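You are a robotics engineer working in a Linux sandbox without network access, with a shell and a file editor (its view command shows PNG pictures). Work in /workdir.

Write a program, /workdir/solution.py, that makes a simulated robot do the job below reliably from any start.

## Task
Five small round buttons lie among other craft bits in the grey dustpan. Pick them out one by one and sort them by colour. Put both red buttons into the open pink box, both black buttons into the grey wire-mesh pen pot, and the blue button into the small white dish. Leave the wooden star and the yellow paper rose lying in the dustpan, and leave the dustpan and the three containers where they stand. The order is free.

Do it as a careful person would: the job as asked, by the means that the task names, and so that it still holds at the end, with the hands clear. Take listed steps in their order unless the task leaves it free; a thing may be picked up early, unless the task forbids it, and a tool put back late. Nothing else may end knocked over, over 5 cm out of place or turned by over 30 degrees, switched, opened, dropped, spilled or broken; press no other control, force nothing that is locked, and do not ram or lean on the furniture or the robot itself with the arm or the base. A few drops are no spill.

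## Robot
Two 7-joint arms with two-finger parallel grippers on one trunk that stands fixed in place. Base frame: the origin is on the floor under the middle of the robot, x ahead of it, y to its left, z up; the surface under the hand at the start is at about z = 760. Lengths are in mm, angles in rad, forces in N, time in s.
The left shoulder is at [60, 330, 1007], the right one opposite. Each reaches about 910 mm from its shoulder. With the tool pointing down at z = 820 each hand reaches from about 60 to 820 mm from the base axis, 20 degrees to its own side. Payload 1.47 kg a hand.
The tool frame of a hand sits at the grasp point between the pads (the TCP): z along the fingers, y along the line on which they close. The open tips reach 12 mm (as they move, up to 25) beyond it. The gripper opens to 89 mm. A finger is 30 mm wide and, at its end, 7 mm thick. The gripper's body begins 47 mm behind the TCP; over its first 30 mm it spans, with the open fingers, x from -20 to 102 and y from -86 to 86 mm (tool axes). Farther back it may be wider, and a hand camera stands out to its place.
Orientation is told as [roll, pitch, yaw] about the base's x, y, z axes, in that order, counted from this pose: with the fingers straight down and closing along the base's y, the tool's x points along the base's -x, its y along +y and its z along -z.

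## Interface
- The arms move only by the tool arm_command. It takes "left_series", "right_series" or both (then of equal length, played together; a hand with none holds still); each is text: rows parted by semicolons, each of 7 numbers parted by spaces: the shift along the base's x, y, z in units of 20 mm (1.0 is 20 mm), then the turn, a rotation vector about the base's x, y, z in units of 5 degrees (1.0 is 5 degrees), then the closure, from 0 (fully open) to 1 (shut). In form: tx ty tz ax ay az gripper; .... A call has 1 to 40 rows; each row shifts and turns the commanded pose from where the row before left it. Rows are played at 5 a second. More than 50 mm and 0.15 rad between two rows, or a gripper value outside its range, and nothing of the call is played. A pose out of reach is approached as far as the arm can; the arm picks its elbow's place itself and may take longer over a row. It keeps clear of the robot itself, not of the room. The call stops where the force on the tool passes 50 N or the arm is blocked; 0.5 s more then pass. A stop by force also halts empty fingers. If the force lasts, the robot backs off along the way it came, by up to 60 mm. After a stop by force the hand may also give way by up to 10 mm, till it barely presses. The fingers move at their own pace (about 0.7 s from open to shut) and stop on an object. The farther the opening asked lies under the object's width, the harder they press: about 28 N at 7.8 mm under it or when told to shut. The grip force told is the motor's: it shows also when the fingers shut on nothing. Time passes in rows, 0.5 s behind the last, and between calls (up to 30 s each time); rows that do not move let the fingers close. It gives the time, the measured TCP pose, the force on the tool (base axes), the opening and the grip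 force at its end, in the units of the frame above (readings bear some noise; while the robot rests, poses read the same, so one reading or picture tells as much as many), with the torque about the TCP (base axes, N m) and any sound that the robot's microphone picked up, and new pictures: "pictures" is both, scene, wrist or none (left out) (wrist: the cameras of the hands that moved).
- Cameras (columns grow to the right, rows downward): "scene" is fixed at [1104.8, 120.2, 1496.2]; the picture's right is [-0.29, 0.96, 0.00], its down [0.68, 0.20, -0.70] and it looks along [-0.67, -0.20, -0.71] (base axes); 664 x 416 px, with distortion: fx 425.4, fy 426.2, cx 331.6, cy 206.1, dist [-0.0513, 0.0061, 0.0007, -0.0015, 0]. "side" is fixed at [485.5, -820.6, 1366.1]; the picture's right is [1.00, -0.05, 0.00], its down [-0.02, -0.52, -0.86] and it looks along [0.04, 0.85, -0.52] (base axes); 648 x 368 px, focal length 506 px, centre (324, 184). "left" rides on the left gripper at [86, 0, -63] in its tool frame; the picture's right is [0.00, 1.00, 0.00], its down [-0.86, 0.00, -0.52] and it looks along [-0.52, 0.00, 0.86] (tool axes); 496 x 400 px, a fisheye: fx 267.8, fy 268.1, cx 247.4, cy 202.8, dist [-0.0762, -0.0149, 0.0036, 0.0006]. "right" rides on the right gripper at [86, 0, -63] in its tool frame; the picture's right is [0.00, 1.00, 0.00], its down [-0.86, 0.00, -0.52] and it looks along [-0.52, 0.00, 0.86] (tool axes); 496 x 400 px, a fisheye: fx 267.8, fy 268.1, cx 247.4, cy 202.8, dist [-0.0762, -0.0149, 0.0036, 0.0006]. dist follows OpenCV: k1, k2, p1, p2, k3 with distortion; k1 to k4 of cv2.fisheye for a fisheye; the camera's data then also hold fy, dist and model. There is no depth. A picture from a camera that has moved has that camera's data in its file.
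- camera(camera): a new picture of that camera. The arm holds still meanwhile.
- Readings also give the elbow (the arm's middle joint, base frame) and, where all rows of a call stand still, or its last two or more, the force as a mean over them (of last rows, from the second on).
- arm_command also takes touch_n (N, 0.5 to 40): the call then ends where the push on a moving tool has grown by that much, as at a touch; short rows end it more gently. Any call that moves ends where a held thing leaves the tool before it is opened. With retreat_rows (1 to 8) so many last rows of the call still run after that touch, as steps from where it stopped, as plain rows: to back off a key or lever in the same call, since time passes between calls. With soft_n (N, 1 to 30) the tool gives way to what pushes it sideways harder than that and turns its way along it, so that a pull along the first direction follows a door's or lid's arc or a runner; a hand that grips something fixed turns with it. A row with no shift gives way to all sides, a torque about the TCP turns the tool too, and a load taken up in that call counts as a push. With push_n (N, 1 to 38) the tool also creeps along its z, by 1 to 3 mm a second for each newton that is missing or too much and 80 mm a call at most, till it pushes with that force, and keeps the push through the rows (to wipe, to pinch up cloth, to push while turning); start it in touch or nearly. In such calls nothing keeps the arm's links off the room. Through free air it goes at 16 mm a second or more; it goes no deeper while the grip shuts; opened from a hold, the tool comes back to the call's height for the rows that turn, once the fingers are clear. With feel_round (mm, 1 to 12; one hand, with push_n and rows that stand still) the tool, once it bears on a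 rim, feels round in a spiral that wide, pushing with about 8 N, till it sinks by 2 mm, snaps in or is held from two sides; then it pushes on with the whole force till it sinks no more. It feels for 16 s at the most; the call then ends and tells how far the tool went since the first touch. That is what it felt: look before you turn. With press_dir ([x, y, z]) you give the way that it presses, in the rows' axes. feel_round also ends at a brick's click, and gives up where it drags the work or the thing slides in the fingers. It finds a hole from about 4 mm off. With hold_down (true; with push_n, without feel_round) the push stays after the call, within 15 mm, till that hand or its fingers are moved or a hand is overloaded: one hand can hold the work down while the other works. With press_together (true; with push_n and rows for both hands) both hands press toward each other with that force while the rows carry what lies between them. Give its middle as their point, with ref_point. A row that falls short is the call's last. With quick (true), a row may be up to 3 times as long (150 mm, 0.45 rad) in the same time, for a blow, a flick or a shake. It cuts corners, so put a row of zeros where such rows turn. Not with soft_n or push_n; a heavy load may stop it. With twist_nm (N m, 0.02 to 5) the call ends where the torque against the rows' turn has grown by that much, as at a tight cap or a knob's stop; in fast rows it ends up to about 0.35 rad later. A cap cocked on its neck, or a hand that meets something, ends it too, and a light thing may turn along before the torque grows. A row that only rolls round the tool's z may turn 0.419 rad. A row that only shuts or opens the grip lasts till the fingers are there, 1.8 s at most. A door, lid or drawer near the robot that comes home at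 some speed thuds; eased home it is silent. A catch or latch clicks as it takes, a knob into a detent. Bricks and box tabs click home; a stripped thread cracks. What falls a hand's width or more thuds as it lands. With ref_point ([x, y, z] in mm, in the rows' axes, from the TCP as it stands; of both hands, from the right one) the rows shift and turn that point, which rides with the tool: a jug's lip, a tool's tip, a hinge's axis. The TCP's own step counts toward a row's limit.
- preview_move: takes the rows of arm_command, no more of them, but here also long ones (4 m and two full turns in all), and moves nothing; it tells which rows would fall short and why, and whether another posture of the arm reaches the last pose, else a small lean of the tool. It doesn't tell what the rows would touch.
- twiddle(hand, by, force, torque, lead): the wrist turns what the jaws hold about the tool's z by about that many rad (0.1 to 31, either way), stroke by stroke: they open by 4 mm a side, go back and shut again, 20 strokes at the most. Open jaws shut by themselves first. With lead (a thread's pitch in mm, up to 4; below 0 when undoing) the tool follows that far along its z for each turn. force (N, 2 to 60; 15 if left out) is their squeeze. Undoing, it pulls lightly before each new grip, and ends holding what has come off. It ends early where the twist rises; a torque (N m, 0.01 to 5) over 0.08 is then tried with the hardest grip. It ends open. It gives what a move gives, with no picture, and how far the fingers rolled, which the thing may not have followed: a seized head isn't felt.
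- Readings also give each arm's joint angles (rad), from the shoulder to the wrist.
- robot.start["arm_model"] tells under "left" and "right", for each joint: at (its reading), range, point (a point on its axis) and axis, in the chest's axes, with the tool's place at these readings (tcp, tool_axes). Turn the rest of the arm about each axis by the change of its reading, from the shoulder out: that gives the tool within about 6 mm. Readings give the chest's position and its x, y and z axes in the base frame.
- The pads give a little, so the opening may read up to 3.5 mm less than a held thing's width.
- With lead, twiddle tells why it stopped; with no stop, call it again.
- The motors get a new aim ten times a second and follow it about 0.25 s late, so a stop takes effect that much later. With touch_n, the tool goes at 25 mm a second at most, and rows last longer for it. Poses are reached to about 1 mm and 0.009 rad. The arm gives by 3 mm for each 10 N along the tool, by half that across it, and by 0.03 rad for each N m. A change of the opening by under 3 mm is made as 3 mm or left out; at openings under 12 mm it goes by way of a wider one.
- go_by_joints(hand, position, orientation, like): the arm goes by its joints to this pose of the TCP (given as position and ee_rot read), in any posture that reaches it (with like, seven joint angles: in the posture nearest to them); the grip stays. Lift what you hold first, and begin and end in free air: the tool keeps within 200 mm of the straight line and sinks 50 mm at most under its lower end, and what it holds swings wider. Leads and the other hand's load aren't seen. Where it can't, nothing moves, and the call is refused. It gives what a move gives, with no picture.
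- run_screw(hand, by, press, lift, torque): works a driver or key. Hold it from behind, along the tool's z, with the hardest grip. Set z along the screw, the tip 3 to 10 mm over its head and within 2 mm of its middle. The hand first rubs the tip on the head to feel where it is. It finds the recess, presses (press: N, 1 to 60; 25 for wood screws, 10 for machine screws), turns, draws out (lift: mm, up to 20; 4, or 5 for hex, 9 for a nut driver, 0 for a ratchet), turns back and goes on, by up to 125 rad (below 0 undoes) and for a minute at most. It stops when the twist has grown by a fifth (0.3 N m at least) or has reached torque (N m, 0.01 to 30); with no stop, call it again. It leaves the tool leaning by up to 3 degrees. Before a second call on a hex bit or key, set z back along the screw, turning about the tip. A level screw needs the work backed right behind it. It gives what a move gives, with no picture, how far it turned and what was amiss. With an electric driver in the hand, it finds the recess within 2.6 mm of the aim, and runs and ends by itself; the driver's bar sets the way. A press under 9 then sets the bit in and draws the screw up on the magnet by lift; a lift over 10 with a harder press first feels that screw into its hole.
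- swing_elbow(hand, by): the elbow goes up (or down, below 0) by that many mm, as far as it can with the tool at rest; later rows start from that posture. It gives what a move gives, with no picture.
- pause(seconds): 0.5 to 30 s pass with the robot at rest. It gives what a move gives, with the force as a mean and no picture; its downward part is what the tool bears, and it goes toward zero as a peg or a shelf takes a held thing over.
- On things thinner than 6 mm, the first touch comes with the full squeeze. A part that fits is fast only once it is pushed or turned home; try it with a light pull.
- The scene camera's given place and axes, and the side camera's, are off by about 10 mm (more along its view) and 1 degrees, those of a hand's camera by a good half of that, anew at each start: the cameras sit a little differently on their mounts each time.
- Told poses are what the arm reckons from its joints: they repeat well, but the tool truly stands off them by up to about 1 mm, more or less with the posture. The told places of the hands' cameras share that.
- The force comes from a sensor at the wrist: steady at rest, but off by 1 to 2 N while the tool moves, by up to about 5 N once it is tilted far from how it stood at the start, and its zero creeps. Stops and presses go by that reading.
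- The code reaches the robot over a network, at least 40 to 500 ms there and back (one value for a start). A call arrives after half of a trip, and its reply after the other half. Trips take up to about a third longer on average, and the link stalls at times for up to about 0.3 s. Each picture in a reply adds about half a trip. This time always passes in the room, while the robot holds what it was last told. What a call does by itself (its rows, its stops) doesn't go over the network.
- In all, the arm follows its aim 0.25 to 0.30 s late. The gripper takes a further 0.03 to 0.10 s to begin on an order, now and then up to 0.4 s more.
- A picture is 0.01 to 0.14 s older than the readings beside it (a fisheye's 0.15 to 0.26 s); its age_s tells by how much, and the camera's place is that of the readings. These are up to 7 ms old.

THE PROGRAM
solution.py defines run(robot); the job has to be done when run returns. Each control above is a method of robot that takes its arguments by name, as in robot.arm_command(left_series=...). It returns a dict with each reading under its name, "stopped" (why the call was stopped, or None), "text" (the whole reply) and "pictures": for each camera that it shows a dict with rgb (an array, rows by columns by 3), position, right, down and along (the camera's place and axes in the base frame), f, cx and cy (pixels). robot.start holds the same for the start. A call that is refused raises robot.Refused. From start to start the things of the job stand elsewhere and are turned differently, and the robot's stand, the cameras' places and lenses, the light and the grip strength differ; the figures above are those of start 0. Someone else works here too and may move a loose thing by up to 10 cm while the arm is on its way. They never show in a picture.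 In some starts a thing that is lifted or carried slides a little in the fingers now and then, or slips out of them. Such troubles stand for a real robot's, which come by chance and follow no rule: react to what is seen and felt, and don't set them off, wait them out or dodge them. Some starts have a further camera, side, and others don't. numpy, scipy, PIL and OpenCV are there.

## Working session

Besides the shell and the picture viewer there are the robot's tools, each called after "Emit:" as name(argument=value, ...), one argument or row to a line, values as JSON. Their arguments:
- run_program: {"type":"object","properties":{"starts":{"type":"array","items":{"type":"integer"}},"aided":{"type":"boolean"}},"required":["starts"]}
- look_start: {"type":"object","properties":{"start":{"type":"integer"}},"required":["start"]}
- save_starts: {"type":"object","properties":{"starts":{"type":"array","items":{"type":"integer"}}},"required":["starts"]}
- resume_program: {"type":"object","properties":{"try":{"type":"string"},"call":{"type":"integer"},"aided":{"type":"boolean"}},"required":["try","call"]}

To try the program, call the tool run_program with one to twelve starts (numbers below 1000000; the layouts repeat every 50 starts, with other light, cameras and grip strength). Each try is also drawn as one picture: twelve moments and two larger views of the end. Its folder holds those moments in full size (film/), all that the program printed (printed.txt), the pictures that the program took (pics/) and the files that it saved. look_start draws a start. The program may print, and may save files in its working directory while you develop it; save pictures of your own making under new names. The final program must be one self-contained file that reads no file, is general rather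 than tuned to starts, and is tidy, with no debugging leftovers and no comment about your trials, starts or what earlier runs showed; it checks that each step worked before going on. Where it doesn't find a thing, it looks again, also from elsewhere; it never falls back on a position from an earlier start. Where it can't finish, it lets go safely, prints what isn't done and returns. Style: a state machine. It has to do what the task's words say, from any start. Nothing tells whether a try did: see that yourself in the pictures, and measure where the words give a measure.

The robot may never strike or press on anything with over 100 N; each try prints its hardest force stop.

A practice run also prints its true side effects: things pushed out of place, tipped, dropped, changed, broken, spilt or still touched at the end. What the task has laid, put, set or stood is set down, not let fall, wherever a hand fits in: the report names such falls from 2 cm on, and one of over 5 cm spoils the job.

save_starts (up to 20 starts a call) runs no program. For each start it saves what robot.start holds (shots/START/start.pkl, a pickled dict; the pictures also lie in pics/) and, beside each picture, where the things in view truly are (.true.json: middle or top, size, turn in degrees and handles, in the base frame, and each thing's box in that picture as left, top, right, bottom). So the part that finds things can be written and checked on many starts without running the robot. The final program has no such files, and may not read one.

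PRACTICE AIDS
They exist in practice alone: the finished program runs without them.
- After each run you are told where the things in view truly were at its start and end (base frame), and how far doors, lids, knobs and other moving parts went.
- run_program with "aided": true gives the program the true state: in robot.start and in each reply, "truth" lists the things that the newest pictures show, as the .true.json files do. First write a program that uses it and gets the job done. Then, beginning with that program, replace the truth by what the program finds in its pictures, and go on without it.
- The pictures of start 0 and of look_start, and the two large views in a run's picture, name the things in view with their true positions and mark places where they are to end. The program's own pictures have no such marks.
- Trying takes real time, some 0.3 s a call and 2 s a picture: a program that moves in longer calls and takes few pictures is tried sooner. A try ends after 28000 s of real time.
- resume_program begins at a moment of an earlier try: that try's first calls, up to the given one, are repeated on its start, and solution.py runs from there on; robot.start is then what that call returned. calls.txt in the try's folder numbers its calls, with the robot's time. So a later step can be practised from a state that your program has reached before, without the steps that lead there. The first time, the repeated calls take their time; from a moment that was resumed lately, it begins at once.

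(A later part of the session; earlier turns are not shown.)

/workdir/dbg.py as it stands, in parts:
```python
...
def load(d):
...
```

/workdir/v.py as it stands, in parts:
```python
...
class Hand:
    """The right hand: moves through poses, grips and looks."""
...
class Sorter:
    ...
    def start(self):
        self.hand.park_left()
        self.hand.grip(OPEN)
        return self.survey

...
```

```bash
cd /workdir; cat src/z_dev.py; cat sm.py tr.py dr.py t_spot.py; ls runs runs/* | head -80
```

```text
# ---- development wrapper
import pickle, sys, time, traceback
AID = @AID@
NAMES={'pan':'dustpan','box':'gift box','pot':'pen pot','dish':'bead dish','bottle':'glue bottle'}
class Spy:
    def __init__(s,robot):
        s.r=robot; s.start=robot.start; s.Refused=robot.Refused; s.log=[]; s.state='-'; s.T={}; s.B=[]; s.f=open('trace.txt','w'); s.note('start',robot.start,{}); s.n=0
    def say(s,*a): print(*a,file=s.f); s.f.flush()
    def note(s,fn,r,kw):
        for t in r.get('truth') or []:
            for k,n in NAMES.items():
                if t['name']==n:
                    p=complex(*t['centre'][:2]); y=np.radians(t['yaw'])
                    if k=='pan': y+=np.pi; p-=63*unit(y)
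                    if k in s.T and abs(s.T[k].place-p)>2: s.say('   TRUTH moved',k,np.round(s.T[k].place),np.round(p))
                    s.T[k]=Thing(complex(p),float(y),1.0)
        if r.get('truth'): s.B=[t['centre']+[t['tilt']] for t in r['truth'] if t['name']=='button']
        pics=r.get('pictures') or {}
        s.log.append(dict(fn=fn,state=s.state,r={k:v for k,v in r.items() if k not in('pictures','text','arm_model')},pic=pics.get('right'),T={k:(t.place,t.yaw) for k,t in s.T.items()},B=list(s.B)))
        if 'right_position' in r:
            s.say('  %3d'%(len(s.log)-1),r['clock'],r['right_position'],'w',r['right_width'],'Fz',r['right_force'][2],'P' if pics else '',(r['stopped'] or '')[:100], r.get('sound') or '')
    def __getattr__(s,fn):
        def call(**kw):
            r=getattr(s.r,fn)(**kw); s.note(fn,r,kw)
            if r.get('clock',0)>@LIMIT@: raise RuntimeError('time limit of the test')
            return r
        return call
STRESS = @STRESS@
class Dev(Sorter):
    forced=0; pending=True
    def spot(self):
        rng=np.random.default_rng(int(abs(self.hand.robot.start['right_position'][0]*10+self.hand.robot.start['left_position'][1]*1000))+self.forced*77)
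        pan,box=self.things['pan'],self.things['box']; col=self.button.colour; sg=rng.choice([-1,1]); u=rng.uniform
        for _ in range(50):
            kind=rng.choice(STRESS)
            p={'side':pan.world(u(-90,60)+1j*sg*u(100,108)),'back':pan.world(u(70,80)+1j*u(-90,90)),'corner':pan.world(78+106j*sg),
               'out':pan.world(u(-100,-30)-1j*u(134,138)),'lip':pan.world(u(-115,-55)+1j*u(-100,100)),
               'boxout':box.world(rng.choice([sg*108+1j*u(-60,60),sg*88j+u(-80,80)])),'pot':self.things['pot'].place+54*unit(u(0,7)),'dishout':self.things['dish'].place+54*unit(u(0,7)),
               'boxin':box.world(rng.choice([sg*80+1j*u(-50,50),sg*60j+u(-70,70),u(-50,50)+0j])),'dishin':self.things['dish'].place+u(0,15)*unit(u(0,7)),
               'bit':pan.world(rng.choice([70+0j,23-100j])+u(0,20)*unit(u(0,7))),'far':self.things['dish'].place-u(70,110)*unit(bearing(self.things['dish'].place)+u(-1,1))}[kind]
            if (kind,col) in (('boxin','red'),('dishin','blue')) or p.real<280: continue
            if kind in('boxout','pot','dishout','far') and self.surface(p)!='table': continue
            return kind,complex(p)
    def carry(self):
        if STRESS and self.pending and self.hand.holding:
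            self.pending=False; self.forced+=1; kind,p=self.spot()
            pose=looking_at(p,20); pose=Pose(point(p,20),pose.heading,pose.lean); cloud=self.obstacles()
            best=None
            for sw in np.radians([0,45,-45,90,-90]) if abs(pose.lean)<.1 else [0]:
                q=replace(pose,heading=pose.heading+sw)
                while clearance(q,RELEASE,cloud)<4: q=q.moved(3*UP)
                if best is None or q.height<best.height: best=q
            self.travel(best.lifted(TRAVEL)); self.hand.feel(best)
            self.hand.robot.say('FORCED',kind,self.button.colour,np.round(p),'h',round(best.height),'held',self.hand.holding)
            self.hand.grip(RELEASE); self.lose(p); self.hand.opening=OPEN
            return self.choose
        return Sorter.carry(self)
    def release(self):
        self.pending=True
        return Sorter.release(self)
    def where(self):
        p=self.button.place; B=self.hand.robot.B; b=min(B,key=lambda b:abs(complex(*b[:2])-p)) if B else [0,0,0,0]
        return 'pan(%.0f,%.0f) '%(self.things['pan'].local(p).real,self.things['pan'].local(p).imag)+' '.join('%s%.0f'%(n,gap_to(n,t,p)) for n,t in self.things.items() if n!='pan' and gap_to(n,t,p)<40)+' err%.1f z%.0f tilt%.0f'%(abs(complex(*b[:2])-p),b[2]-760,min(b[3],180-b[3]))
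    def locate(self,view,name,centre,reach):
        t=Sorter.locate(self,view,name,centre,reach); spy=self.hand.robot; T=spy.T.get(name)
        spy.say('      locate',name,np.round(t.place,1),round(np.degrees(t.yaw)),'score %.2f'%t.score,'' if T is None else 'err %.1f'%abs(t.place-T.place), 'WRONG' if T is not None and t.score>SHAPES[name].accept and abs(t.place-T.place)>(12 if self.calibrated else 25) else '')
        if AID and T is not None and reach>200 and t.score<SHAPES[name].accept and False: return replace(T)
        return t
    def run(self):
        spy=self.hand.robot
        for n in 'start survey identify calibrate choose reach grasp missed carry relocate drag lower release audit search finish dropped topple'.split():
            if not hasattr(self,n): continue
            def wrapd(n=n,f=getattr(self,n)):
                spy.state=n; spy.say(n.upper(),self.button and (self.button.colour,np.round(self.button.place,1)),spy.B if n in('grasp','dropped','finish','missed') else '',self.where() if n in('reach','topple') else '')
                r=f()
                if n=='calibrate': spy.say('      mount',self.hand.lens.mount[:3].round(1),np.degrees(self.hand.lens.mount[3:]).round(2),self.calibrated)
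                if n=='identify': spy.say('      things',{k:(np.round(t.place),round(t.score,2)) for k,t in self.things.items()},spy.T.get('bottle'))
                if n=='reach' and r!=self.missed: spy.say('      grasp at',self.target,'open',self.hand.opening,'pull',self.pull)
                return r
            setattr(self,n,wrapd)
        Sorter.run(self)
def run(robot):
    spy=Spy(robot); job=Dev(spy); t0=time.process_time()
    try: job.run()
    except Exception: traceback.print_exc(file=spy.f); print(traceback.format_exc()[-600:] if 'time limit of' not in traceback.format_exc() else 'test time limit')
    print('cpu %.0f'%(time.process_time()-t0),'misses',len(job.misses))
    pickle.dump(dict(log=spy.log,mount=job.hand.lens.mount,cast=job.hand.lens.cast),open('log.pkl','wb'))
# sm.py runprefix : one line per attempt that is out of the ordinary
import sys,re,glob
for d in sorted(glob.glob(f'/workdir/runs/{sys.argv[1]}*')):
    print('==',d.split('/')[-1]); segs=[]; n=0
    for l in open(d+'/trace.txt'):
        l=l.rstrip().replace('np.complex128','').replace('np.float64','')
        m=re.match(r'\s+(\d+) \d+\.\d \[',l)
        if m:
            n=int(m[1])
            if 'left the tool' in l and segs: segs[-1].append('LEFT')
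            elif segs and 'as much as' not in l and re.search(r'Fz \S+ P? +[a-zA-Z]{3}',l): segs[-1].append('STOP<'+l.split('Fz')[1][6:70]+'>')
            continue
        if l.startswith(('REACH','TOPPLE')):
            m=re.match(r"\w+ \('(\w+)', \((.*?)\)\) +(.*)",l); segs.append(['@%d %s %s'%(n+1,m[1],m[3])]+['topple']*l.startswith('TOP'))
        elif l.startswith('FORCED'): segs[-1].append('\n  '+l)
        elif 'Error' in l or 'WRONG' in l: segs[-1].append(l.strip()) if segs else print(l)
        elif l[0]!=' ' and segs and not l.startswith(('Trace','CHOOSE')): segs[-1].append(l.split()[0].lower())
    prev=True
    for s in segs:
        t=' '.join(s[1:]); plain=re.fullmatch('grasp carry lower (LEFT )?release( audit finish)?',t)
        if not (plain and prev): print('  ',s[0],'|',re.sub('(search )+','S ',t).replace('grasp carry lower release','OK').replace('grasp carry','gc'))
        prev=bool(plain) or t.endswith('release')
import sys,re
# tr.py run [from_call to_call] [l]  : condensed trace
d=sys.argv[1]; a=int(sys.argv[2]) if len(sys.argv)>2 else 0; b=int(sys.argv[3]) if len(sys.argv)>3 else 9999; loc='l' in sys.argv[4:]; brief='b' in sys.argv[4:]
n=0; out=''
for l in open(f'/workdir/runs/{d}/trace.txt'):
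    l=l.rstrip().replace('np.complex128','').replace('np.float64','').replace('.0,',',').replace('.0]',']').replace(', ',' ')
    m=re.match(r'\s+(\d+) (\d+\.\d) \[(.*?)\] w (\S+) Fz (\S+) ?(P?)\s*(.*)',l)
    if m:
        n=int(m[1])
        if a<=n<=b:
            st=m[7]; st='TOUCH' if 'as much as' in st else 'LEFT' if 'left the tool' in st else st[:90]
            p=[float(x) for x in m[3].split()]
            if brief: out+=' %d'%n+(':'+st if st else '')
            else: out+=' | %d t%.0f %.0f,%.0f,%.1f w%s%s %s'%(n,float(m[2]),p[0],p[1],p[2]-785,m[4],m[6],st)
        continue
    if not a<=n<=b: continue
    if 'locate' in l:
        if loc or 'WRONG' in l: out+=' {'+l.strip()[7:]+'}'
        continue
    if 'grasp at' in l: continue
    if l[0]!=' ':
        if not l.startswith(('DROPPED','FINISH')): l=l.split('[[')[0]
        if not l.startswith(('REACH','DROPPED','FINISH','FORCED')): l=l.split(' ')[0]
        out+=('\n' if not brief or l.startswith(('REACH','DROPPED','AUDIT','SEARCH','FINISH','FORCED')) else ' ')+l
    else: out+='\n'+l
print(out)
import sys,re,glob,numpy as np
# details of drags / missed grasps
for d in sorted(glob.glob(f'runs/{sys.argv[1]}*')):
    L=open(d+'/trace.txt').read().replace('np.complex128','').replace('np.float64','').split('\n')
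    for i,l in enumerate(L):
        if l.startswith(sys.argv[2]):
            g=L[i-1]; m=re.search(r'array\(\[(.*?)\]\), heading=\(?(.*?)\)?, lean=\(?(.*?)\)?\) open (\S+) pull (.*)',g)
            tip=np.array(eval(m[1])); lean=complex(m[3]); rows=[]; j=i+1
            while L[j].startswith(' '):
                r=re.match(r'\s+(\d+) \S+ \[(.*?)\] w (\S+) Fz (\S+)\s*(.*)',L[j])
                if r:
                    p=np.array(eval(r[2])); a=abs(lean); t=p+25*np.array([np.sin(a)*np.cos(np.angle(lean)),np.sin(a)*np.sin(np.angle(lean)),-np.cos(a)])
                    rows.append('%s:%s%s'%(r[1],np.round(t-tip,1 if len(rows)==1 else 0).tolist(),'T' if 'as much' in r[5] else r[5][:30]))
                j+=1
            nxt=L[j].split()[0]
            if len(sys.argv)>3 and nxt!='MISSED': continue
            k=i
            while not L[k].startswith('REACH'): k-=1
            print(d[-2:],L[k].split(')  ')[1][:14],'h%.0f l%.0f o%s z%.1f'%(np.degrees(float(m[2])),np.degrees(abs(lean)),m[4][:2],tip[2]-760),' '.join(rows).replace('.0,',',').replace('.0]',']').replace(', ',' '),re.sub(r'\s+',' ',str(np.round(np.fromstring(m[5][1:-1],sep=' ')[:2]))) if sys.argv[2]=='DRAG' else '',nxt[:4])
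from t_plan import *
def show(s,loc,p=None):
    things,B,others=layout(s); p=things['pan'].world(loc) if p is None else p
    star=things['pan'].world(23-100j); rose=things['pan'].world(70)
    bits=np.vstack([point(c+circle(r,16),h) for c,r in ((star,15),(rose,12)) for h in (6,14)]); bits=bits[np.abs(place_of(bits)-p)>13]
    cloud=np.vstack([body(n,t) for n,t in things.items()]+[bits]); t0=time.time()
    g=plan_grasp(p,things,cloud,0); t1=time.time(); d=None if g else plan_drag(p,things,cloud); t2=time.time()
    r=g or d; o='%2d %s d%.0f '%(s,np.round(things['pan'].local(p)),abs(p-place_of(SHOULDER)))+('GRASP' if g else 'DRAG' if d else 'NONE')
    if r:
        q=r[0]; o+=' head%.0f lean%.0f open%.0f aside%s room%.1f'%(np.degrees(q.heading),np.degrees(abs(q.lean)),r[1],np.round((q.place-p)/unit(q.heading)),path_clearance(q,r[1],cloud))
    if d: o+=' to %s'%np.round(things['pan'].local(p+place_of(d[2])))
    print(o,'%.1f %.1f'%(t1-t0,t2-t1))
if __name__=='__main__':
    for s,loc in [(28,-19-108j),(0,-49-134j),(28,-68-133j),(33,-35-133j),(42,-55-134j),(4,79-108j),(4,80-56j),(46,78+107j),(49,82-30j),(49,92+36j),(49,96+60j),(43,-50-106j),(0,20+110j),(0,50-110j),(0,-90-110j),(0,10-134j)]: show(s,loc)
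    for s,p in [(28,800-140j),(28,850-130j),(43,790-20j),(43,800+60j),(0,375-350j),(0,427-298j),(0,700-45j)]: show(s,0,p)
runs:
004_start0
005_start28
005_start4
006_start1
007_start1
008_start43
008_start54
008_start67
008_start74
008_start78
008_start85
009_start54
010_start1
010_start17
010_start27
010_start43
010_start5
010_start67
010_start78
010_start85
011_start0
011_start24
011_start28
011_start33
011_start4
011_start42
011_start46
011_start49
012_start42
013_start42
014_start31
014_start35
014_start50
014_start55
014_start77
014_start78
014_start93

runs/004_start0:
calls.txt
film
film.png
log.pkl
pics
printed.txt
solution.py

runs/005_start28:
calls.txt
film
film.png
log.pkl
pics
printed.txt
solution.py

runs/005_start4:
calls.txt
film
film.png
log.pkl
pics
printed.txt
solution.py

runs/006_start1:
calls.txt
film
film.png
log.pkl
pics
printed.txt
solution.py
trace.txt

runs/007_start1:
calls.txt
film
film.png
```

```bash
cd /workdir; cat t_plan.py | head -40; cat common.py dbg.py; python3 sm.py 014 | head -150
```

```text
from common import *
import v,time
from v import *
NAMES={'pan':'dustpan','box':'gift box','pot':'pen pot','dish':'bead dish'}
def layout(s):
    T=truth(s); things={}
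    for k,n in NAMES.items():
        t=[t for t in T if t['name']==n][0]; p=complex(*t['centre'][:2]); y=np.radians(t['yaw'])
        if k=='pan': y+=np.pi; p-=63*unit(y)
        things[k]=Thing(complex(p),float(y))
    tape=[complex(*t['centre'][:2]) for t in T if t['name'].startswith('masking')]
    if tape: things['bottle']=Thing(tape[0]+405+75j)
    c=things['pan'].place+63j
    B=[(c-78j-60,'black'),(c-78j+60,'blue'),(c-68j,'black'),(c-8j+60,'red'),(c-8j-60,'red')]
    return things,B,[c+7j,c+100-40j]
if __name__=='__main__':
    ims=[]
    for s in map(int,sys.argv[1:]):
        things,B,others=layout(s); im=np.full((420,400,3),255,np.uint8)
        px=lambda p:(int((p.real-200)/2),int((330-p.imag)/2))
        cloud=np.vstack([body(n,t) for n,t in things.items()])
        for q in place_of(cloud): cv2.circle(im,px(q),0,(0,0,0))
        taken=[]; t0=time.time()
        for i,(p,col) in enumerate(B):
            bits=np.vstack([body('x',Thing(q)) for q in others+[b[0] for b in B[i+1:]]])
            g=plan_grasp(p,things,np.vstack([cloud,bits]),0)
            if g is None: print(s,col,'no grasp'); continue
            name=HOME[col]; pose=plan_release(name,things[name],cloud,taken)
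            if name=='box': taken.append(things['box'].local(pose.place))
            gate=pose.backed(123 if name=='pot' else CARRY)
            route=plan_route(g[0].place,gate.place,things,place_of(bits),name); P=carry_poses(g[0],route,gate,things)
            for q in P: cv2.circle(im,px(q.place),1 if q.height<53 else 2 if q.height<70 else 4,{'red':(255,0,0),'blue':(0,0,255),'black':(0,140,0)}[col],-1)
        for q in others: cv2.circle(im,px(q),6,(200,160,0),1)
        cv2.putText(im,'%d %.1fs'%(s,time.time()-t0),(5,15),0,.5,(0,0,0)); ims.append(im)
    sheet(ims,4,'pics/a.png')
import json,sys,glob,pickle,numpy as np,cv2
def truth(s):
    T={}
    for f in sorted(glob.glob(f'/workdir/shots/{s}/pics/*.true.json')):
        for t in json.load(open(f))['things']:
            T[(t['name'],tuple(t['centre']))]=t
    return list(T.values())
def start(s): return pickle.load(open(f'/workdir/shots/{s}/start.pkl','rb'))
def sheet(ims,cols,name):
    h=max(i.shape[0] for i in ims); w=max(i.shape[1] for i in ims)
    rows=(len(ims)+cols-1)//cols
    S=np.zeros((rows*h,cols*w,3),np.uint8)
    for k,i in enumerate(ims):
        if i.ndim==2: i=np.dstack([i]*3)
        S[k//cols*h:k//cols*h+i.shape[0],k%cols*w:k%cols*w+i.shape[1]]=i
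    cv2.imwrite(name,S[...,::-1])
from common import *
import v
def draw(V,things,scale=1,gam=.7):
    im=(255*(V.picture['rgb']/255.)**gam).astype(np.uint8)
    im[V.clear==0]=im[V.clear==0]//2+np.array([0,0,60],np.uint8)
    if scale!=1: im=cv2.resize(im,None,fx=scale,fy=scale,interpolation=cv2.INTER_CUBIC)
    for k,t in things:
        if t is None: continue
        C={'pan':[(v.polyline(v.corners_of(v.PAN_HALF),5),3),(v.line(108-122j,108+122j,5),47)],'box':[(v.polyline(v.corners_of(v.BOX_HALF),5),40)],'pot':[(v.circle(40),98),(v.circle(39),2)],'dish':[(v.circle(42),30)],'button':[(v.circle(13,16),6)],'bottle':[(v.circle(20,16),0),(v.circle(8,8),130)]}[k]
        for c,h in C:
            for p in V.project(v.point(t.world(c),h)): cv2.circle(im,tuple(((p+.5)*scale).astype(int).tolist()),0 if scale==1 else 1,(0,255,0) if k!='dish' else (255,0,255),-1)
        p=V.project(v.point(t.place))*scale
        cv2.putText(im,'%s %.2f'%(t.colour or k,t.score),(int(p[0])+8,int(p[1])),0,.4,(255,255,0) if k!='dish' else(255,0,0),1)
    return im
def load(d):
    D=pickle.load(open(d+'/log.pkl','rb')); lens=v.Lens(); lens.mount=D['mount']; lens.cast=D['cast']
    out=[]
    for i,e in enumerate(D['log']):
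        if e['pic'] is not None and i>0:
            w=e['r']['right_width']; V=v.View(e['pic'],lens,w,17<w<24.5 and e['r']['right_gripper_force']>5)
            V.i=i; V.e=e; V.run=d.split('/')[-1]; out.append(V)
    return out
== 014_start31
      locate dish (540.5-187.5j) 0 score 0.62 err 37.6 WRONG
   @12 black pan(-16,60)  err1.7 z6 tilt0 | gc 
  FORCED bit black (467+39j) h 20 held True
   @22 black pan(24,-95)  err2.1 z9 tilt1 | OK
   @34 blue pan(-15,-61)  err1.7 z6 tilt0 | gc 
  FORCED lip blue (409-60j) h 20 held True
   @44 blue pan(-78,-34)  err2.7 z7 tilt10 | grasp missed
   @51 black pan(-5,-1)  err1.9 z6 tilt0 | OK
   @63 blue pan(-83,-37)  err1.9 z7 tilt10 | grasp LEFT missed
   @70 red pan(56,-61)  err0.8 z5 tilt0 | gc 
  FORCED lip red (311-96j) h 20 held True
   @80 red pan(-105,65)  err0.7 z3 tilt7 | OK
   @92 blue pan(-100,-37)  err0.6 z3 tilt9 | gc 
  FORCED bit blue (461+41j) h 20 held True
   @102 blue pan(29,-91)  err2.2 z9 tilt1 | OK
   @115 red pan(54,57)  err1.5 z5 tilt0 | gc 
  FORCED back red (393+85j) h 20 held True
   @125 red pan(74,-25)  err0.6 z5 tilt0 | drag
   @131 red pan(53,-46)  err1.4 z5 tilt0 | gc LEFT dropped
   @139 red pan(-58,-62)  err2.3 z8 tilt9 | grasp missed
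   @146 red pan(-46,-61)  err1.1 z6 tilt0 | gc LEFT dropped
   @154 red pan(-155,-56)  err1.1 z2 tilt0 | OK audit finish
== 014_start35
   @12 blue pan(-15,-61)  err1.4 z6 tilt0 | missed
   @15 black pan(-15,60)  err1.5 z6 tilt0 | gc 
  FORCED lip black (408-108j) h 20 held True
   @25 black pan(-90,6)  err0.4 z6 tilt10 | OK
   @37 black pan(-5,0)  err0.7 z6 tilt0 | gc 
  FORCED far black (740-236j) h 20 held True
   @47 black pan(-211,-328)  err2.1 z2 tilt0 | OK
   @59 blue pan(25,-53)  err2.2 z6 tilt0 | gc 
  FORCED bit blue (416+59j) h 53 held True
   @70 blue pan(92,1)  err0.8 z5 tilt0 | drag
   @79 red pan(55,-61)  err1.8 z5 tilt0 | OK
   @91 red pan(57,60)  err2.2 z5 tilt0 | gc 
  FORCED pot red (435-316j) h 104 held True
   @101 red pan(-291,-30) pot13 err1.4 z2 tilt0 | OK
   @114 blue pan(92,1)  err2.1 z5 tilt0 | drag
   @121 blue pan(91,6)  err1.0 z5 tilt0 | drag
   @127 blue pan(64,53)  err1.2 z5 tilt0 | gc 
  FORCED lip blue (444-142j) h 20 held True
   @137 blue pan(-111,-51)  err1.3 z3 tilt5 | OK audit finish
== 014_start50
   @12 black pan(-16,61)  err1.6 z6 tilt0 | gc 
  FORCED pot black (317-306j) h 104 held True
   @22 black pan(-234,153)  err276.5 z6 tilt0 | missed
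   @28 blue pan(-15,-59)  err2.1 z6 tilt0 | OK
   @40 black pan(-5,-1)  err1.2 z6 tilt0 | gc 
  FORCED bit black (578+90j) h 44 held True
   @52 black pan(42,-110) box32 err0.1 z8 tilt17 | grasp missed
   @59 red pan(55,-61)  err1.0 z5 tilt0 | OK
   @71 black pan(53,-106) box39 err1.0 z5 tilt0 | grasp missed
   @78 black pan(52,-108) box39 err0.6 z5 tilt0 | drag missed
   @83 black pan(53,-108) box39 err0.8 z5 tilt0 | grasp missed
   @90 black pan(53,-109) box38 err0.6 z5 tilt0 | drag
   @96 black pan(47,-82)  err1.7 z5 tilt0 | grasp missed
   @103 black pan(47,-81)  err1.3 z5 tilt0 | grasp missed
   @110 black pan(48,-78)  err1.3 z5 tilt0 | drag
   @116 black pan(33,-57)  err1.4 z5 tilt0 | gc 
  FORCED bit black (458+132j) h 50 held True
   @127 black pan(80,19)  err0.8 z5 tilt0 | drag missed
   @132 black pan(78,21)  err0.8 z5 tilt0 | drag missed
   @137 black pan(79,19)  err0.9 z5 tilt0 | drag
   @143 black pan(26,19)  err1.0 z6 tilt0 | OK
   @156 red pan(55,60)  err1.6 z5 tilt0 | gc 
  FORCED lip red (527-1j) h 20 held True locate pan (495+61.9j) 90 score 0.69 err 28.0 WRONG locate pan (495+61.9j) 90 score 0.69 err 28.0 WRONG
   @166 red pan(-58,-30)  err2.7 z8 tilt9 | grasp missed
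   @173 red pan(-43,-61)  err1.5 z6 tilt0 | gc locate box (690+44.4j) 90 score 0.76 err 18.6 WRONG locate box (690+44.4j) 90 score 0.76 err 18.6 WRONG carry relocate carry if r.get('clock',0)>520: raise RuntimeError('time limit of the test') RuntimeError: time limit of the test
== 014_start55
   @12 black pan(-15,59)  err0.9 z6 tilt0 | gc 
  FORCED far black (788-157j) h 20 held True
   @22 black pan(-220,-321)  err0.9 z2 tilt0 | OK
   @34 blue pan(-16,-60)  err1.3 z6 tilt0 | grasp missed
   @41 blue pan(-48,34)  err1.7 z6 tilt0 | gc 
  FORCED out blue (602+12j) h 44 held True
   @53 blue pan(-48,-135) box9 err0.7 z2 tilt0 | drag missed
   @61 black pan(-6,0)  err1.7 z6 tilt0 | OK
   @73 red pan(56,-59)  err1.7 z5 tilt0 | gc 
  FORCED out red (603-31j) h 44 held True
   @84 red pan(-93,-136) box8 err1.9 z2 tilt0 | drag
   @90 red pan(-136,-162)  err1.4 z2 tilt0 | OK
   @102 red pan(55,58)  err1.9 z5 tilt0 | gc 
  FORCED corner red (574+143j) h 53 held True
   @115 blue pan(-52,-135) box10 err1.3 z2 tilt0 | drag
   @124 red pan(76,-108)  err1.9 z5 tilt0 | drag
   @130 red pan(70,-81)  err1.4 z5 tilt0 | OK audit search
   @153 blue pan(-22,-137) box9 err1.0 z2 tilt0 | drag missed
   @160 blue pan(-22,-135) box10 err0.3 z2 tilt0 | drag missed
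   @167 blue pan(-22,-137) box10 err1.0 z2 tilt0 | drag audit S if r.get('clock',0)>520: raise RuntimeError('time limit of the test') RuntimeError: time limit of the test
== 014_start77
      locate box (345.6-471.2j) 90 score 0.73 err 693.6 WRONG
      locate dish (817.5-26j) 0 score 0.66 err 37.6 WRONG
   @12 black pan(-15,60)  err0.2 z6 tilt0 | gc 
  FORCED far black (744-16j) h 20 held True
   @22 black pan(-129,-309)  err0.9 z2 tilt0 | OK
   @34 blue pan(-15,-61)  err1.2 z6 tilt0 | gc 
  FORCED side blue (329+28j) h 20 held True
   @44 blue pan(-88,105)  err1.1 z5 tilt10 | drag
   @50 blue pan(-131,102)  err1.4 z2 tilt0 | gc relocate carry lower release
   @64 black pan(-5,-0)  err0.5 z6 tilt0 | gc 
  FORCED far black (766-0j) h 20 held True
   @74 black pan(-115,-333)  err0.9 z2 tilt0 | drag missed
   @79 black pan(-115,-333)  err1.5 z2 tilt0 | drag
   @86 black pan(-121,-322)  err1.3 z2 tilt0 | drag missed
   @91 black pan(-121,-321)  err0.7 z2 tilt0 | OK
   @103 red pan(56,-60)  err1.5 z5 tilt0 | gc 
  FORCED out red (571+18j) h 20 held True
   @113 red pan(-98,-139) box38 err2.2 z2 tilt0 | OK
   @125 red pan(56,59)  err0.9 z5 tilt0 | gc 
  FORCED back red (400+191j) h 53 held True locate pot (392-143.5j) 0 score 0.65 err 12.7 WRONG
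   @136 red pan(73,31)  err1.9 z5 tilt0 | grasp missed
   @141 red pan(72,32)  err0.6 z5 tilt0 | OK audit finish
== 014_start78
   @12 black pan(-16,59)  err1.0 z6 tilt0 | gc LEFT 
  FORCED pot black (606-276j) h 104 held False
   @26 black pan(-16,63)  err0.6 z6 tilt0 | OK
   @38 blue pan(-15,-61)  err1.0 z6 tilt0 | gc 
  FORCED far blue (834-172j) h 20 held True
   @48 blue pan(-237,-287)  err1.1 z2 tilt0 | drag missed
   @53 blue pan(-237,-287)  err1.7 z2 tilt0 | drag
   @59 blue pan(-290,-197)  err1.2 z2 tilt0 | OK
   @71 black pan(-5,-0)  err0.1 z6 tilt0 | gc 
  FORCED far black (824-57j) h 32 held True
   @81 black pan(-124,-277) box32 err1.6 z2 tilt0 | drag missed
   @86 black pan(-124,-276) box31 err2.1 z2 tilt0 | drag
   @92 black pan(-142,-201)  err1.8 z2 tilt0 | OK
   @104 red pan(56,-61)  err1.5 z5 tilt0 | gc 
  FORCED corner red (652+144j) h 53 held True
   @114 red pan(78,-104)  err1.1 z5 tilt0 | drag missed
   @119 red pan(56,57)  err1.3 z5 tilt0 | gc LEFT dropped
   @127 red pan(-77,-85)  err1.6 z7 tilt10 | OK
   @139 red pan(79,-102) box39 err1.1 z5 tilt0 | drag
   @145 red pan(56,-60)  err1.0 z5 tilt0 | gc 
  FORCED bit red (544+137j) h 50 held True
   @156 red pan(88,15)  err0.8 z5 tilt0 | drag
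   @162 red pan(75,39)  err0.3 z5 tilt0 | gc lower if r.get('clock',0)>520: raise RuntimeError('time limit of the test') RuntimeError: time limit of the test
== 014_start93
   @12 black pan(-15,60)  err0.7 z6 tilt0 | gc 
  FORCED far black (790-12j) h 50 held True
   @22 black pan(-75,-309) box17 err0.8 z2 tilt0 | drag missed
   @27 black pan(-75,-310) box17 err1.1 z2 tilt0 | drag missed
   @32 black pan(-75,-310) box17 err1.1 z2 tilt0 | drag missed
   @37 black pan(-75,-309) box17 err1.0 z2 tilt0 | drag missed
   @42 black pan(-75,-310) box17 err0.9 z2 tilt0 | drag missed
   @50 blue pan(-16,-60)  err1.1 z6 tilt0 | gc finish
```

View /workdir/start0/pics/000_scene.png

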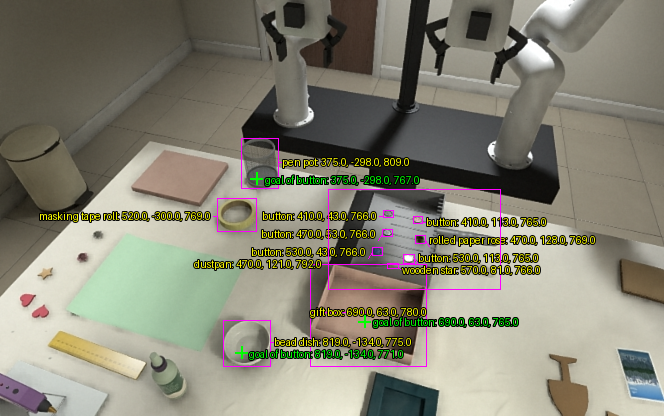

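```bash
cd /workdir; python3 dr.py 014 DRAG; echo; python3 dr.py 014 GRASP m
```

```text
31 pan(74,-25 h96 l0 o0. z7.5 127:[0 0 12] 128:[-0.7 -0.1 -2.1]T 129:[21 -21 -2] [ 22. -21.] CHOO
35 pan(92,1 h79 l0 o0. z7.5 72:[-0 -0 12] 73:[-0 -0.6 1.6]T 74:[-25 -14 -4] [-26. -15.] CHOO
35 pan(92,1 h79 l0 o0. z7.5 116:[-0 0 12] 117:[-0.5 0.1 -0.9]T 118:[-47 -29 -4] [-47. -28.] CHOO
35 pan(91,6 h81 l0 o0. z7.5 123:[-0 1 11] 124:[0.7 -0.4 -0.8]T 125:[-43 -33 -1] [-44. -33.] CHOO
50 pan(52,-108) b h41 l0 o0. z7.5 80:[-0 -0 12] 81:[0.1 0.6 -1.1] [-29. -8.] MISS
50 pan(53,-109) b h41 l0 o0. z7.5 92:[0 -0 12] 93:[0.4 0.5 -1]T 94:[-27 -8 -1] [-29. -8.] CHOO
50 pan(48,-78 h42 l0 o0. z7.5 112:[0 -0 12] 113:[-0.4 0.4 -1]T 114:[-24 -14 -1] [-26. -15.] CHOO
50 pan(80,19 h81 l0 o0. z7.5 129:[0 -0 12] 130:[-0.2 0.5 -1.2] [ 0. -55.] MISS
50 pan(78,21 h65 l0 o0. z7.5 134:[-1 -0 12] 135:[0.7 0.5 -1.1] [ 0. -55.] MISS
50 pan(79,19 h65 l0 o0. z7.5 139:[-0 0 12] 140:[-0 0.5 -1.1]T 141:[1 -53 -1] [ 0. -55.] CHOO
55 pan(-48,-135)  h92 l8 o36 z7.1 55:[0 0 13] 56:[0.1 -0.5 -1.1] [ 0. 30.] MISS
55 pan(-93,-136)  h89 l0 o0. z4.0 86:[0 -0 12] 87:[0.3 0.1 -1.2]T 88:[27 -47 -1] [ 27. -48.] CHOO
55 pan(-52,-135)  h92 l8 o36 z7.1 117:[0 -0 12] 118:[0.1 0.1 -1]T 119:[0 29 -1] [ 0. 30.] CHOO
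55 pan(76,-108 h-3 l0 o0. z7.5 126:[0 -0 12] 127:[0.5 0.1 -1.5]T 128:[-28 -7 -2] [-29. -8.] CHOO
55 pan(-22,-137)  h94 l8 o36 z7.1 155:[-0 -0 11] 156:[0.4 0.1 -1.4] [ 0. 30.] MISS
55 pan(-22,-135)  h79 l8 o36 z7.1 162:[1 -0 12] 163:[-0.3 0 -1.2] [ 0. 30.] MISS
55 pan(-22,-137)  h94 l8 o36 z7.1 169:[0 0 12] 170:[0.3 0.2 -0.9]T 171:[0 29 -1] [ 0. 30.] CHOO
77 pan(-88,105 h83 l0 o0. z7.4 46:[-0 -0 12] 47:[-0.2 0.1 1]T 48:[1 -54 -4] [ 0. -55.] CHOO
77 pan(-115,-333 h25 l16 o0. z8.1 76:[-0 -0 12] 77:[0 0.2 -1.3] [-95. -55.] MISS
77 pan(-115,-333 h25 l16 o0. z8.1 81:[0 -1 13] 82:[0.1 0.3 -1.2]T 83:[-14 -8 -1] [-95. -55.] CHOO
77 pan(-121,-322 h25 l12 o0. z7.1 88:[-6 -2 47] 89:[-3.1 -1 -0.9] [-95. -55.] MISS
78 pan(-237,-287 h12 l18 o0. z8.6 50:[0 -1 11] 51:[0 0.4 -1.7] [-95. -55.] MISS
78 pan(-237,-287 h12 l18 o0. z8.6 55:[0 -0 12] 56:[0.5 0.2 -1.8]T 57:[-95 -55 -2] [-95. -55.] CHOO
78 pan(-124,-277) h20 l22 o0. z9.6 83:[-3 -1 42] 84:[-3.2 0.5 -1.5] [-106. -28.] MISS
78 pan(-124,-276) h20 l22 o0. z9.6 88:[-3 -1 42] 89:[-2.6 -1.6 -1.6]T 90:[-108 -31 -5] [-106. -28.] CHOO
78 pan(78,-104 h99 l20 o0. z12.6 116:[-0 0 11] 117:[0.2 0.2 -1.8] [-48. -28.] MISS
78 pan(79,-102) b h98 l20 o0. z12.6 141:[-0 -0 12] 142:[-0.1 -0 -1.2]T 143:[-46 -26 -2] [-48. -27.] CHOO
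78 pan(88,15 h60 l0 o0. z7.5 158:[0 0 12] 159:[-0.1 0.3 -1.8]T 160:[-24 -14 -2] [-26. -15.] CHOO
93 pan(-75,-309)  h-6 l22 o0. z9.6 24:[-9 1 43] 25:[-5.4 -1.1 10] [-14. -53.] MISS
93 pan(-75,-310)  h39 l20 o0. z9.1 29:[-7 -5 42] 30:[-5 -2.9 6.2] [ 0. -110.] MISS
93 pan(-75,-310)  h39 l20 o0. z9.1 34:[-6 -6 42] 35:[-5.3 -3.1 2.4] [ 0. -110.] MISS
93 pan(-75,-309)  h-6 l22 o0. z9.6 39:[-9 0 42] 40:[-5.5 -1.5 3.7] [-14. -53.] MISS
93 pan(-75,-310)  h39 l20 o0. z9.1 44:[-7 -5 41] 45:[-4.9 -3.4 21.2] [ 0. -110.] MISS

31 pan(-78,-34 h22 l0 o36 z5.0 46:[1 0 12] 47:[-0.1 0.7 -0.6]T 48:[2 0 3] 49:[1 -0 4]  MISS
31 pan(-83,-37 h7 l0 o36 z4.9 65:[0 0 12] 66:[0.2 0.6 -1.2]T 67:[1 1 2]stopped in row 2 (right hand): 68:[1 1 2]  MISS
31 pan(-58,-62 h7 l0 o36 z4.9 141:[-0 -1 12] 142:[0.2 0.7 -0.6]T 143:[1 2 2] 144:[0 2 2]  MISS
50 pan(42,-110) b h-5 l0 o36 z3.5 54:[-0 1 12] 55:[0.2 0.1 3.7]T 56:[-0 0 4] 57:[-0 0 4]  MISS
50 pan(53,-106) b h176 l0 o36 z3.5 73:[0 0 12] 74:[0.1 0.3 3.7]T 75:[0 1 4] 76:[-0 0 4]  MISS
50 pan(53,-108) b h-4 l0 o36 z3.5 85:[-0 0 12] 86:[0.4 0.2 3.6]T 87:[1 0 4] 88:[0 0 4]  MISS
50 pan(47,-82 h42 l0 o36 z3.5 98:[0 -0 12] 99:[0.4 0.3 3.6]T 100:[1 0 4] 101:[-0 -1 4]  MISS
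50 pan(47,-81 h42 l0 o36 z3.5 105:[1 -0 11] 106:[-0.2 0.4 3.6]T 107:[-0 0 4] 108:[-0 0 4]  MISS
50 pan(-58,-30 h6 l0 o36 z5.0 168:[0 -1 11] 169:[0.3 0.3 0.2]T 170:[1 1 3] 171:[0 1 3]  MISS
55 pan(-16,-60 h39 l0 o36 z3.5 36:[0 0 13] 37:[0.3 0.2 0]T 38:[0 0 0] 39:[-0 -0 0]  MISS
77 pan(73,31 h57 l0 o36 z3.5 138:[0 0 12] 139:[-0.1 0.1 5.7]T  MISS
```

```bash
cd /workdir; cat > /tmp/q.py <<'E'
import sys; sys.path.insert(0,'/workdir')
import pickle,numpy as np,v,glob
class R: pass
def pose(r):
    R.start=r; return v.Hand(R).pose
for run,calls in (('014_start93',range(22,27)),('014_start93',range(28,32)),('014_start78',range(82,91)),('014_start77',range(80,90))):
    D=pickle.load(open(f'/workdir/runs/{run}/log.pkl','rb'))['log']
    for i in calls:
        r=D[i]['r']; p=pose(r)
        print(run[-2:],i,D[i]['state'],np.round(p.tip-[0,0,760]),'h%.0f l%.0f'%(np.degrees(p.heading),np.degrees(abs(p.lean))),'wd %.0f'%np.linalg.norm(p.wrist-v.SHOULDER),r['right_joint angles'],r['right_elbow'],(r['stopped'] or '')[:40])
print(D[1]['r'].keys())
E
python3 /tmp/q.py; python3 - <<'E'
import pickle
s=pickle.load(open('/workdir/shots/0/start.pkl','rb'))
for j in s['arm_model']['right']['joints'] if 'joints' in s['arm_model']['right'] else [s['arm_model']['right']]: print(j)
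E
grep -n "chest" runs/014_start93/calls.txt | head -3; sed -n 20,30p runs/014_start93/calls.txt | cut -c1-300
```

```text
93 22 reach [765.  -7. 125.] h-6 l22 wd 626 [0.579, 0.939, -0.182, 0.929, -0.077, 0.962, 0.635] [289.0, -192.0, 1138.0] 
93 23 reach [793. -10.  51.] h-6 l22 wd 643 [0.531, 1.204, -0.175, 0.661, -0.068, 0.965, 0.634] [315.9, -190.0, 1063.9] 
93 24 drag [801. -11.  52.] h-6 l22 wd 649 [0.503, 1.333, -0.171, 0.419, -0.056, 1.072, 0.616] [324.9, -195.0, 1025.9] 
93 25 drag [805. -13.  20.] h-6 l22 wd 649 [0.496, 1.412, -0.19, 0.372, -0.033, 1.035, 0.618] [326.9, -197.1, 1003.1] 
93 26 choose [754. -27. 165.] h23 l14 wd 639 [0.431, 0.941, -0.042, 0.759, 0.033, 1.197, -0.007] [304.1, -220.0, 1137.1] 
93 28 reach [794.  -7.  51.] h39 l20 wd 643 [0.365, 1.19, 0.061, 0.675, 0.059, 0.948, -0.332] [331.0, -223.1, 1066.9] 
93 29 drag [800.  -2.  51.] h39 l20 wd 649 [0.377, 1.342, 0.056, 0.396, 0.054, 1.07, -0.311] [335.0, -218.1, 1022.0] 
93 30 drag [802.  -0.  15.] h39 l20 wd 649 [0.377, 1.37, 0.075, 0.452, 0.023, 0.976, -0.305] [335.1, -217.0, 1014.0] 
93 31 choose [755. -25. 165.] h24 l14 wd 639 [0.414, 0.944, -0.003, 0.756, 0.009, 1.192, -0.005] [306.0, -223.0, 1136.1] 
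78 82 reach [820. -59.  52.] h20 l22 wd 635 [0.337, 1.124, 0.012, 0.815, -0.016, 0.817, 0.009] [331.1, -234.0, 1086.0] 
78 83 drag [833. -55.  52.] h20 l22 wd 648 [0.34, 1.388, 0.009, 0.333, -0.012, 1.035, 0.005] [340.0, -229.9, 1009.2] 
78 84 drag [833. -53.   8.] h20 l22 wd 649 [0.344, 1.422, 0.005, 0.393, -0.01, 0.939, 0.007] [340.0, -229.0, 998.9] 
78 85 choose [779. -74. 164.] h20 l16 wd 634 [0.337, 0.909, 0.009, 0.831, -0.005, 1.119, 0.0] [308.0, -242.0, 1144.9] 
78 86 reach [792. -68. 125.] h20 l22 wd 614 [0.337, 0.869, 0.009, 1.059, -0.007, 0.831, 0.002] [303.0, -243.8, 1155.9] 
78 87 reach [820. -59.  51.] h20 l22 wd 635 [0.339, 1.127, 0.009, 0.81, -0.01, 0.82, 0.002] [331.2, -234.0, 1085.1] 
78 88 drag [833. -54.  52.] h20 l22 wd 649 [0.342, 1.365, 0.009, 0.372, -0.009, 1.021, 0.0] [340.1, -230.0, 1016.0] 
78 89 drag [833. -54.   8.] h20 l22 wd 648 [0.34, 1.401, 0.005, 0.431, -0.005, 0.925, -0.002] [340.0, -230.1, 1005.2] stopped in row 23 (right hand): the forc
78 90 drag [728. -84.   5.] h20 l22 wd 539 [0.353, 0.782, 0.002, 1.587, -0.012, 0.384, 0.019] [289.0, -246.1, 1178.0] 
77 80 reach [769.   4.  53.] h25 l16 wd 637 [0.436, 1.11, 0.009, 0.789, -0.009, 0.962, 0.0] [319.0, -209.0, 1090.1] 
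77 81 drag [780.   8.  21.] h25 l16 wd 647 [0.436, 1.293, 0.005, 0.546, -0.005, 1.021, -0.003] [327.8, -204.0, 1037.0] 
77 82 drag [780.   9.   7.] h25 l16 wd 649 [0.44, 1.395, 0.002, 0.394, -0.003, 1.079, 0.005] [329.0, -203.1, 1006.9] stopped in row 8 (right hand): the force
77 83 drag [766.   0.   7.] h25 l16 wd 631 [0.438, 1.644, 0.003, -0.063, -0.003, 1.283, 0.002] [320.9, -208.0, 933.1] 
77 84 choose [763.  -1.  51.] h25 l16 wd 631 [0.438, 1.576, 0.003, -0.068, -0.003, 1.361, 0.003] [325.0, -206.2, 953.0] 
77 85 choose [760.  -2.  68.] h25 l15 wd 632 [0.438, 1.541, 0.003, -0.059, -0.003, 1.395, 0.003] [327.0, -204.9, 963.0] 
77 86 reach [757.  -4.  85.] h25 l15 wd 631 [0.438, 1.52, 0.003, -0.07, -0.003, 1.429, 0.003] [327.0, -205.2, 970.2] 
77 87 reach [761.  -3.  54.] h25 l12 wd 646 [0.436, 1.414, 0.005, 0.197, -0.002, 1.323, -0.007] [330.1, -204.0, 1001.1] 
77 88 drag [764.  -0.  55.] h25 l12 wd 648 [0.438, 1.262, 0.005, 0.48, -0.005, 1.187, 0.005] [326.9, -205.0, 1046.1] 
77 89 drag [766.   1.   6.] h25 l12 wd 649 [0.435, 1.365, 0.012, 0.428, -0.01, 1.138, -0.003] [330.0, -204.0, 1016.0] 
dict_keys(['stopped', 'clock', 'left_position', 'left_ee_rot', 'left_force', 'left_torque', 'left_width', 'left_gripper_force', 'left_joint angles', 'left_elbow', 'right_position', 'right_ee_rot', 'right_force', 'right_torque', 'right_width', 'right_gripper_force', 'right_joint angles', 'right_elbow', "left joints allow a turn about the tool's z of", 'chest position', 'chest axes', 'truth'])
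{'at': [1.1013, -0.55781, -0.4304, 2.10679, -0.22323, 1.55038, -2.40681], 'range': [[-3.05433, 3.05433], [-2.02458, 2.05949], [-3.05433, 3.05433], [-0.05236, 3.15905], [-3.05433, 3.05433], [-1.65806, 3.10669], [-3.05433, 3.05433]], 'point': [[60.0, -330.0, 0.0], [60.0, -330.0, 0.0], [-10.2, -468.3, 248.6], [27.7, -442.1, 273.8], [294.4, -224.3, 342.7], [294.4, -224.3, 342.7], [350.9, -173.4, 245.7]], 'axis': [[0.0, 0.0, 1.0], [-0.8918, 0.4524, 0.0], [-0.2395, -0.4721, 0.8484], [-0.6504, 0.7268, 0.2208], [0.7421, 0.67, -0.0197], [-0.6702, 0.7422, -0.0006], [0.001, 0.0001, -1.0]], 'slides': [False, False, False, False, False, False, False], 'tcp': [351.1, -173.4, 95.9], 'tool_axes': [[-1.0, 0.0003, -0.001], [0.0003, 1.0, 0.0001], [0.001, 0.0001, -1.0]]}
20 65.3 s arm_command
21 67.4 s arm_command
22 69.9 s arm_command
23 74.2 s arm_command
24 75.7 s arm_command
25 80.2 s arm_command
26 83.3 s arm_command
27 85.6 s arm_command
28 90.0 s arm_command
29 91.4 s arm_command
30 96.3 s arm_command
```

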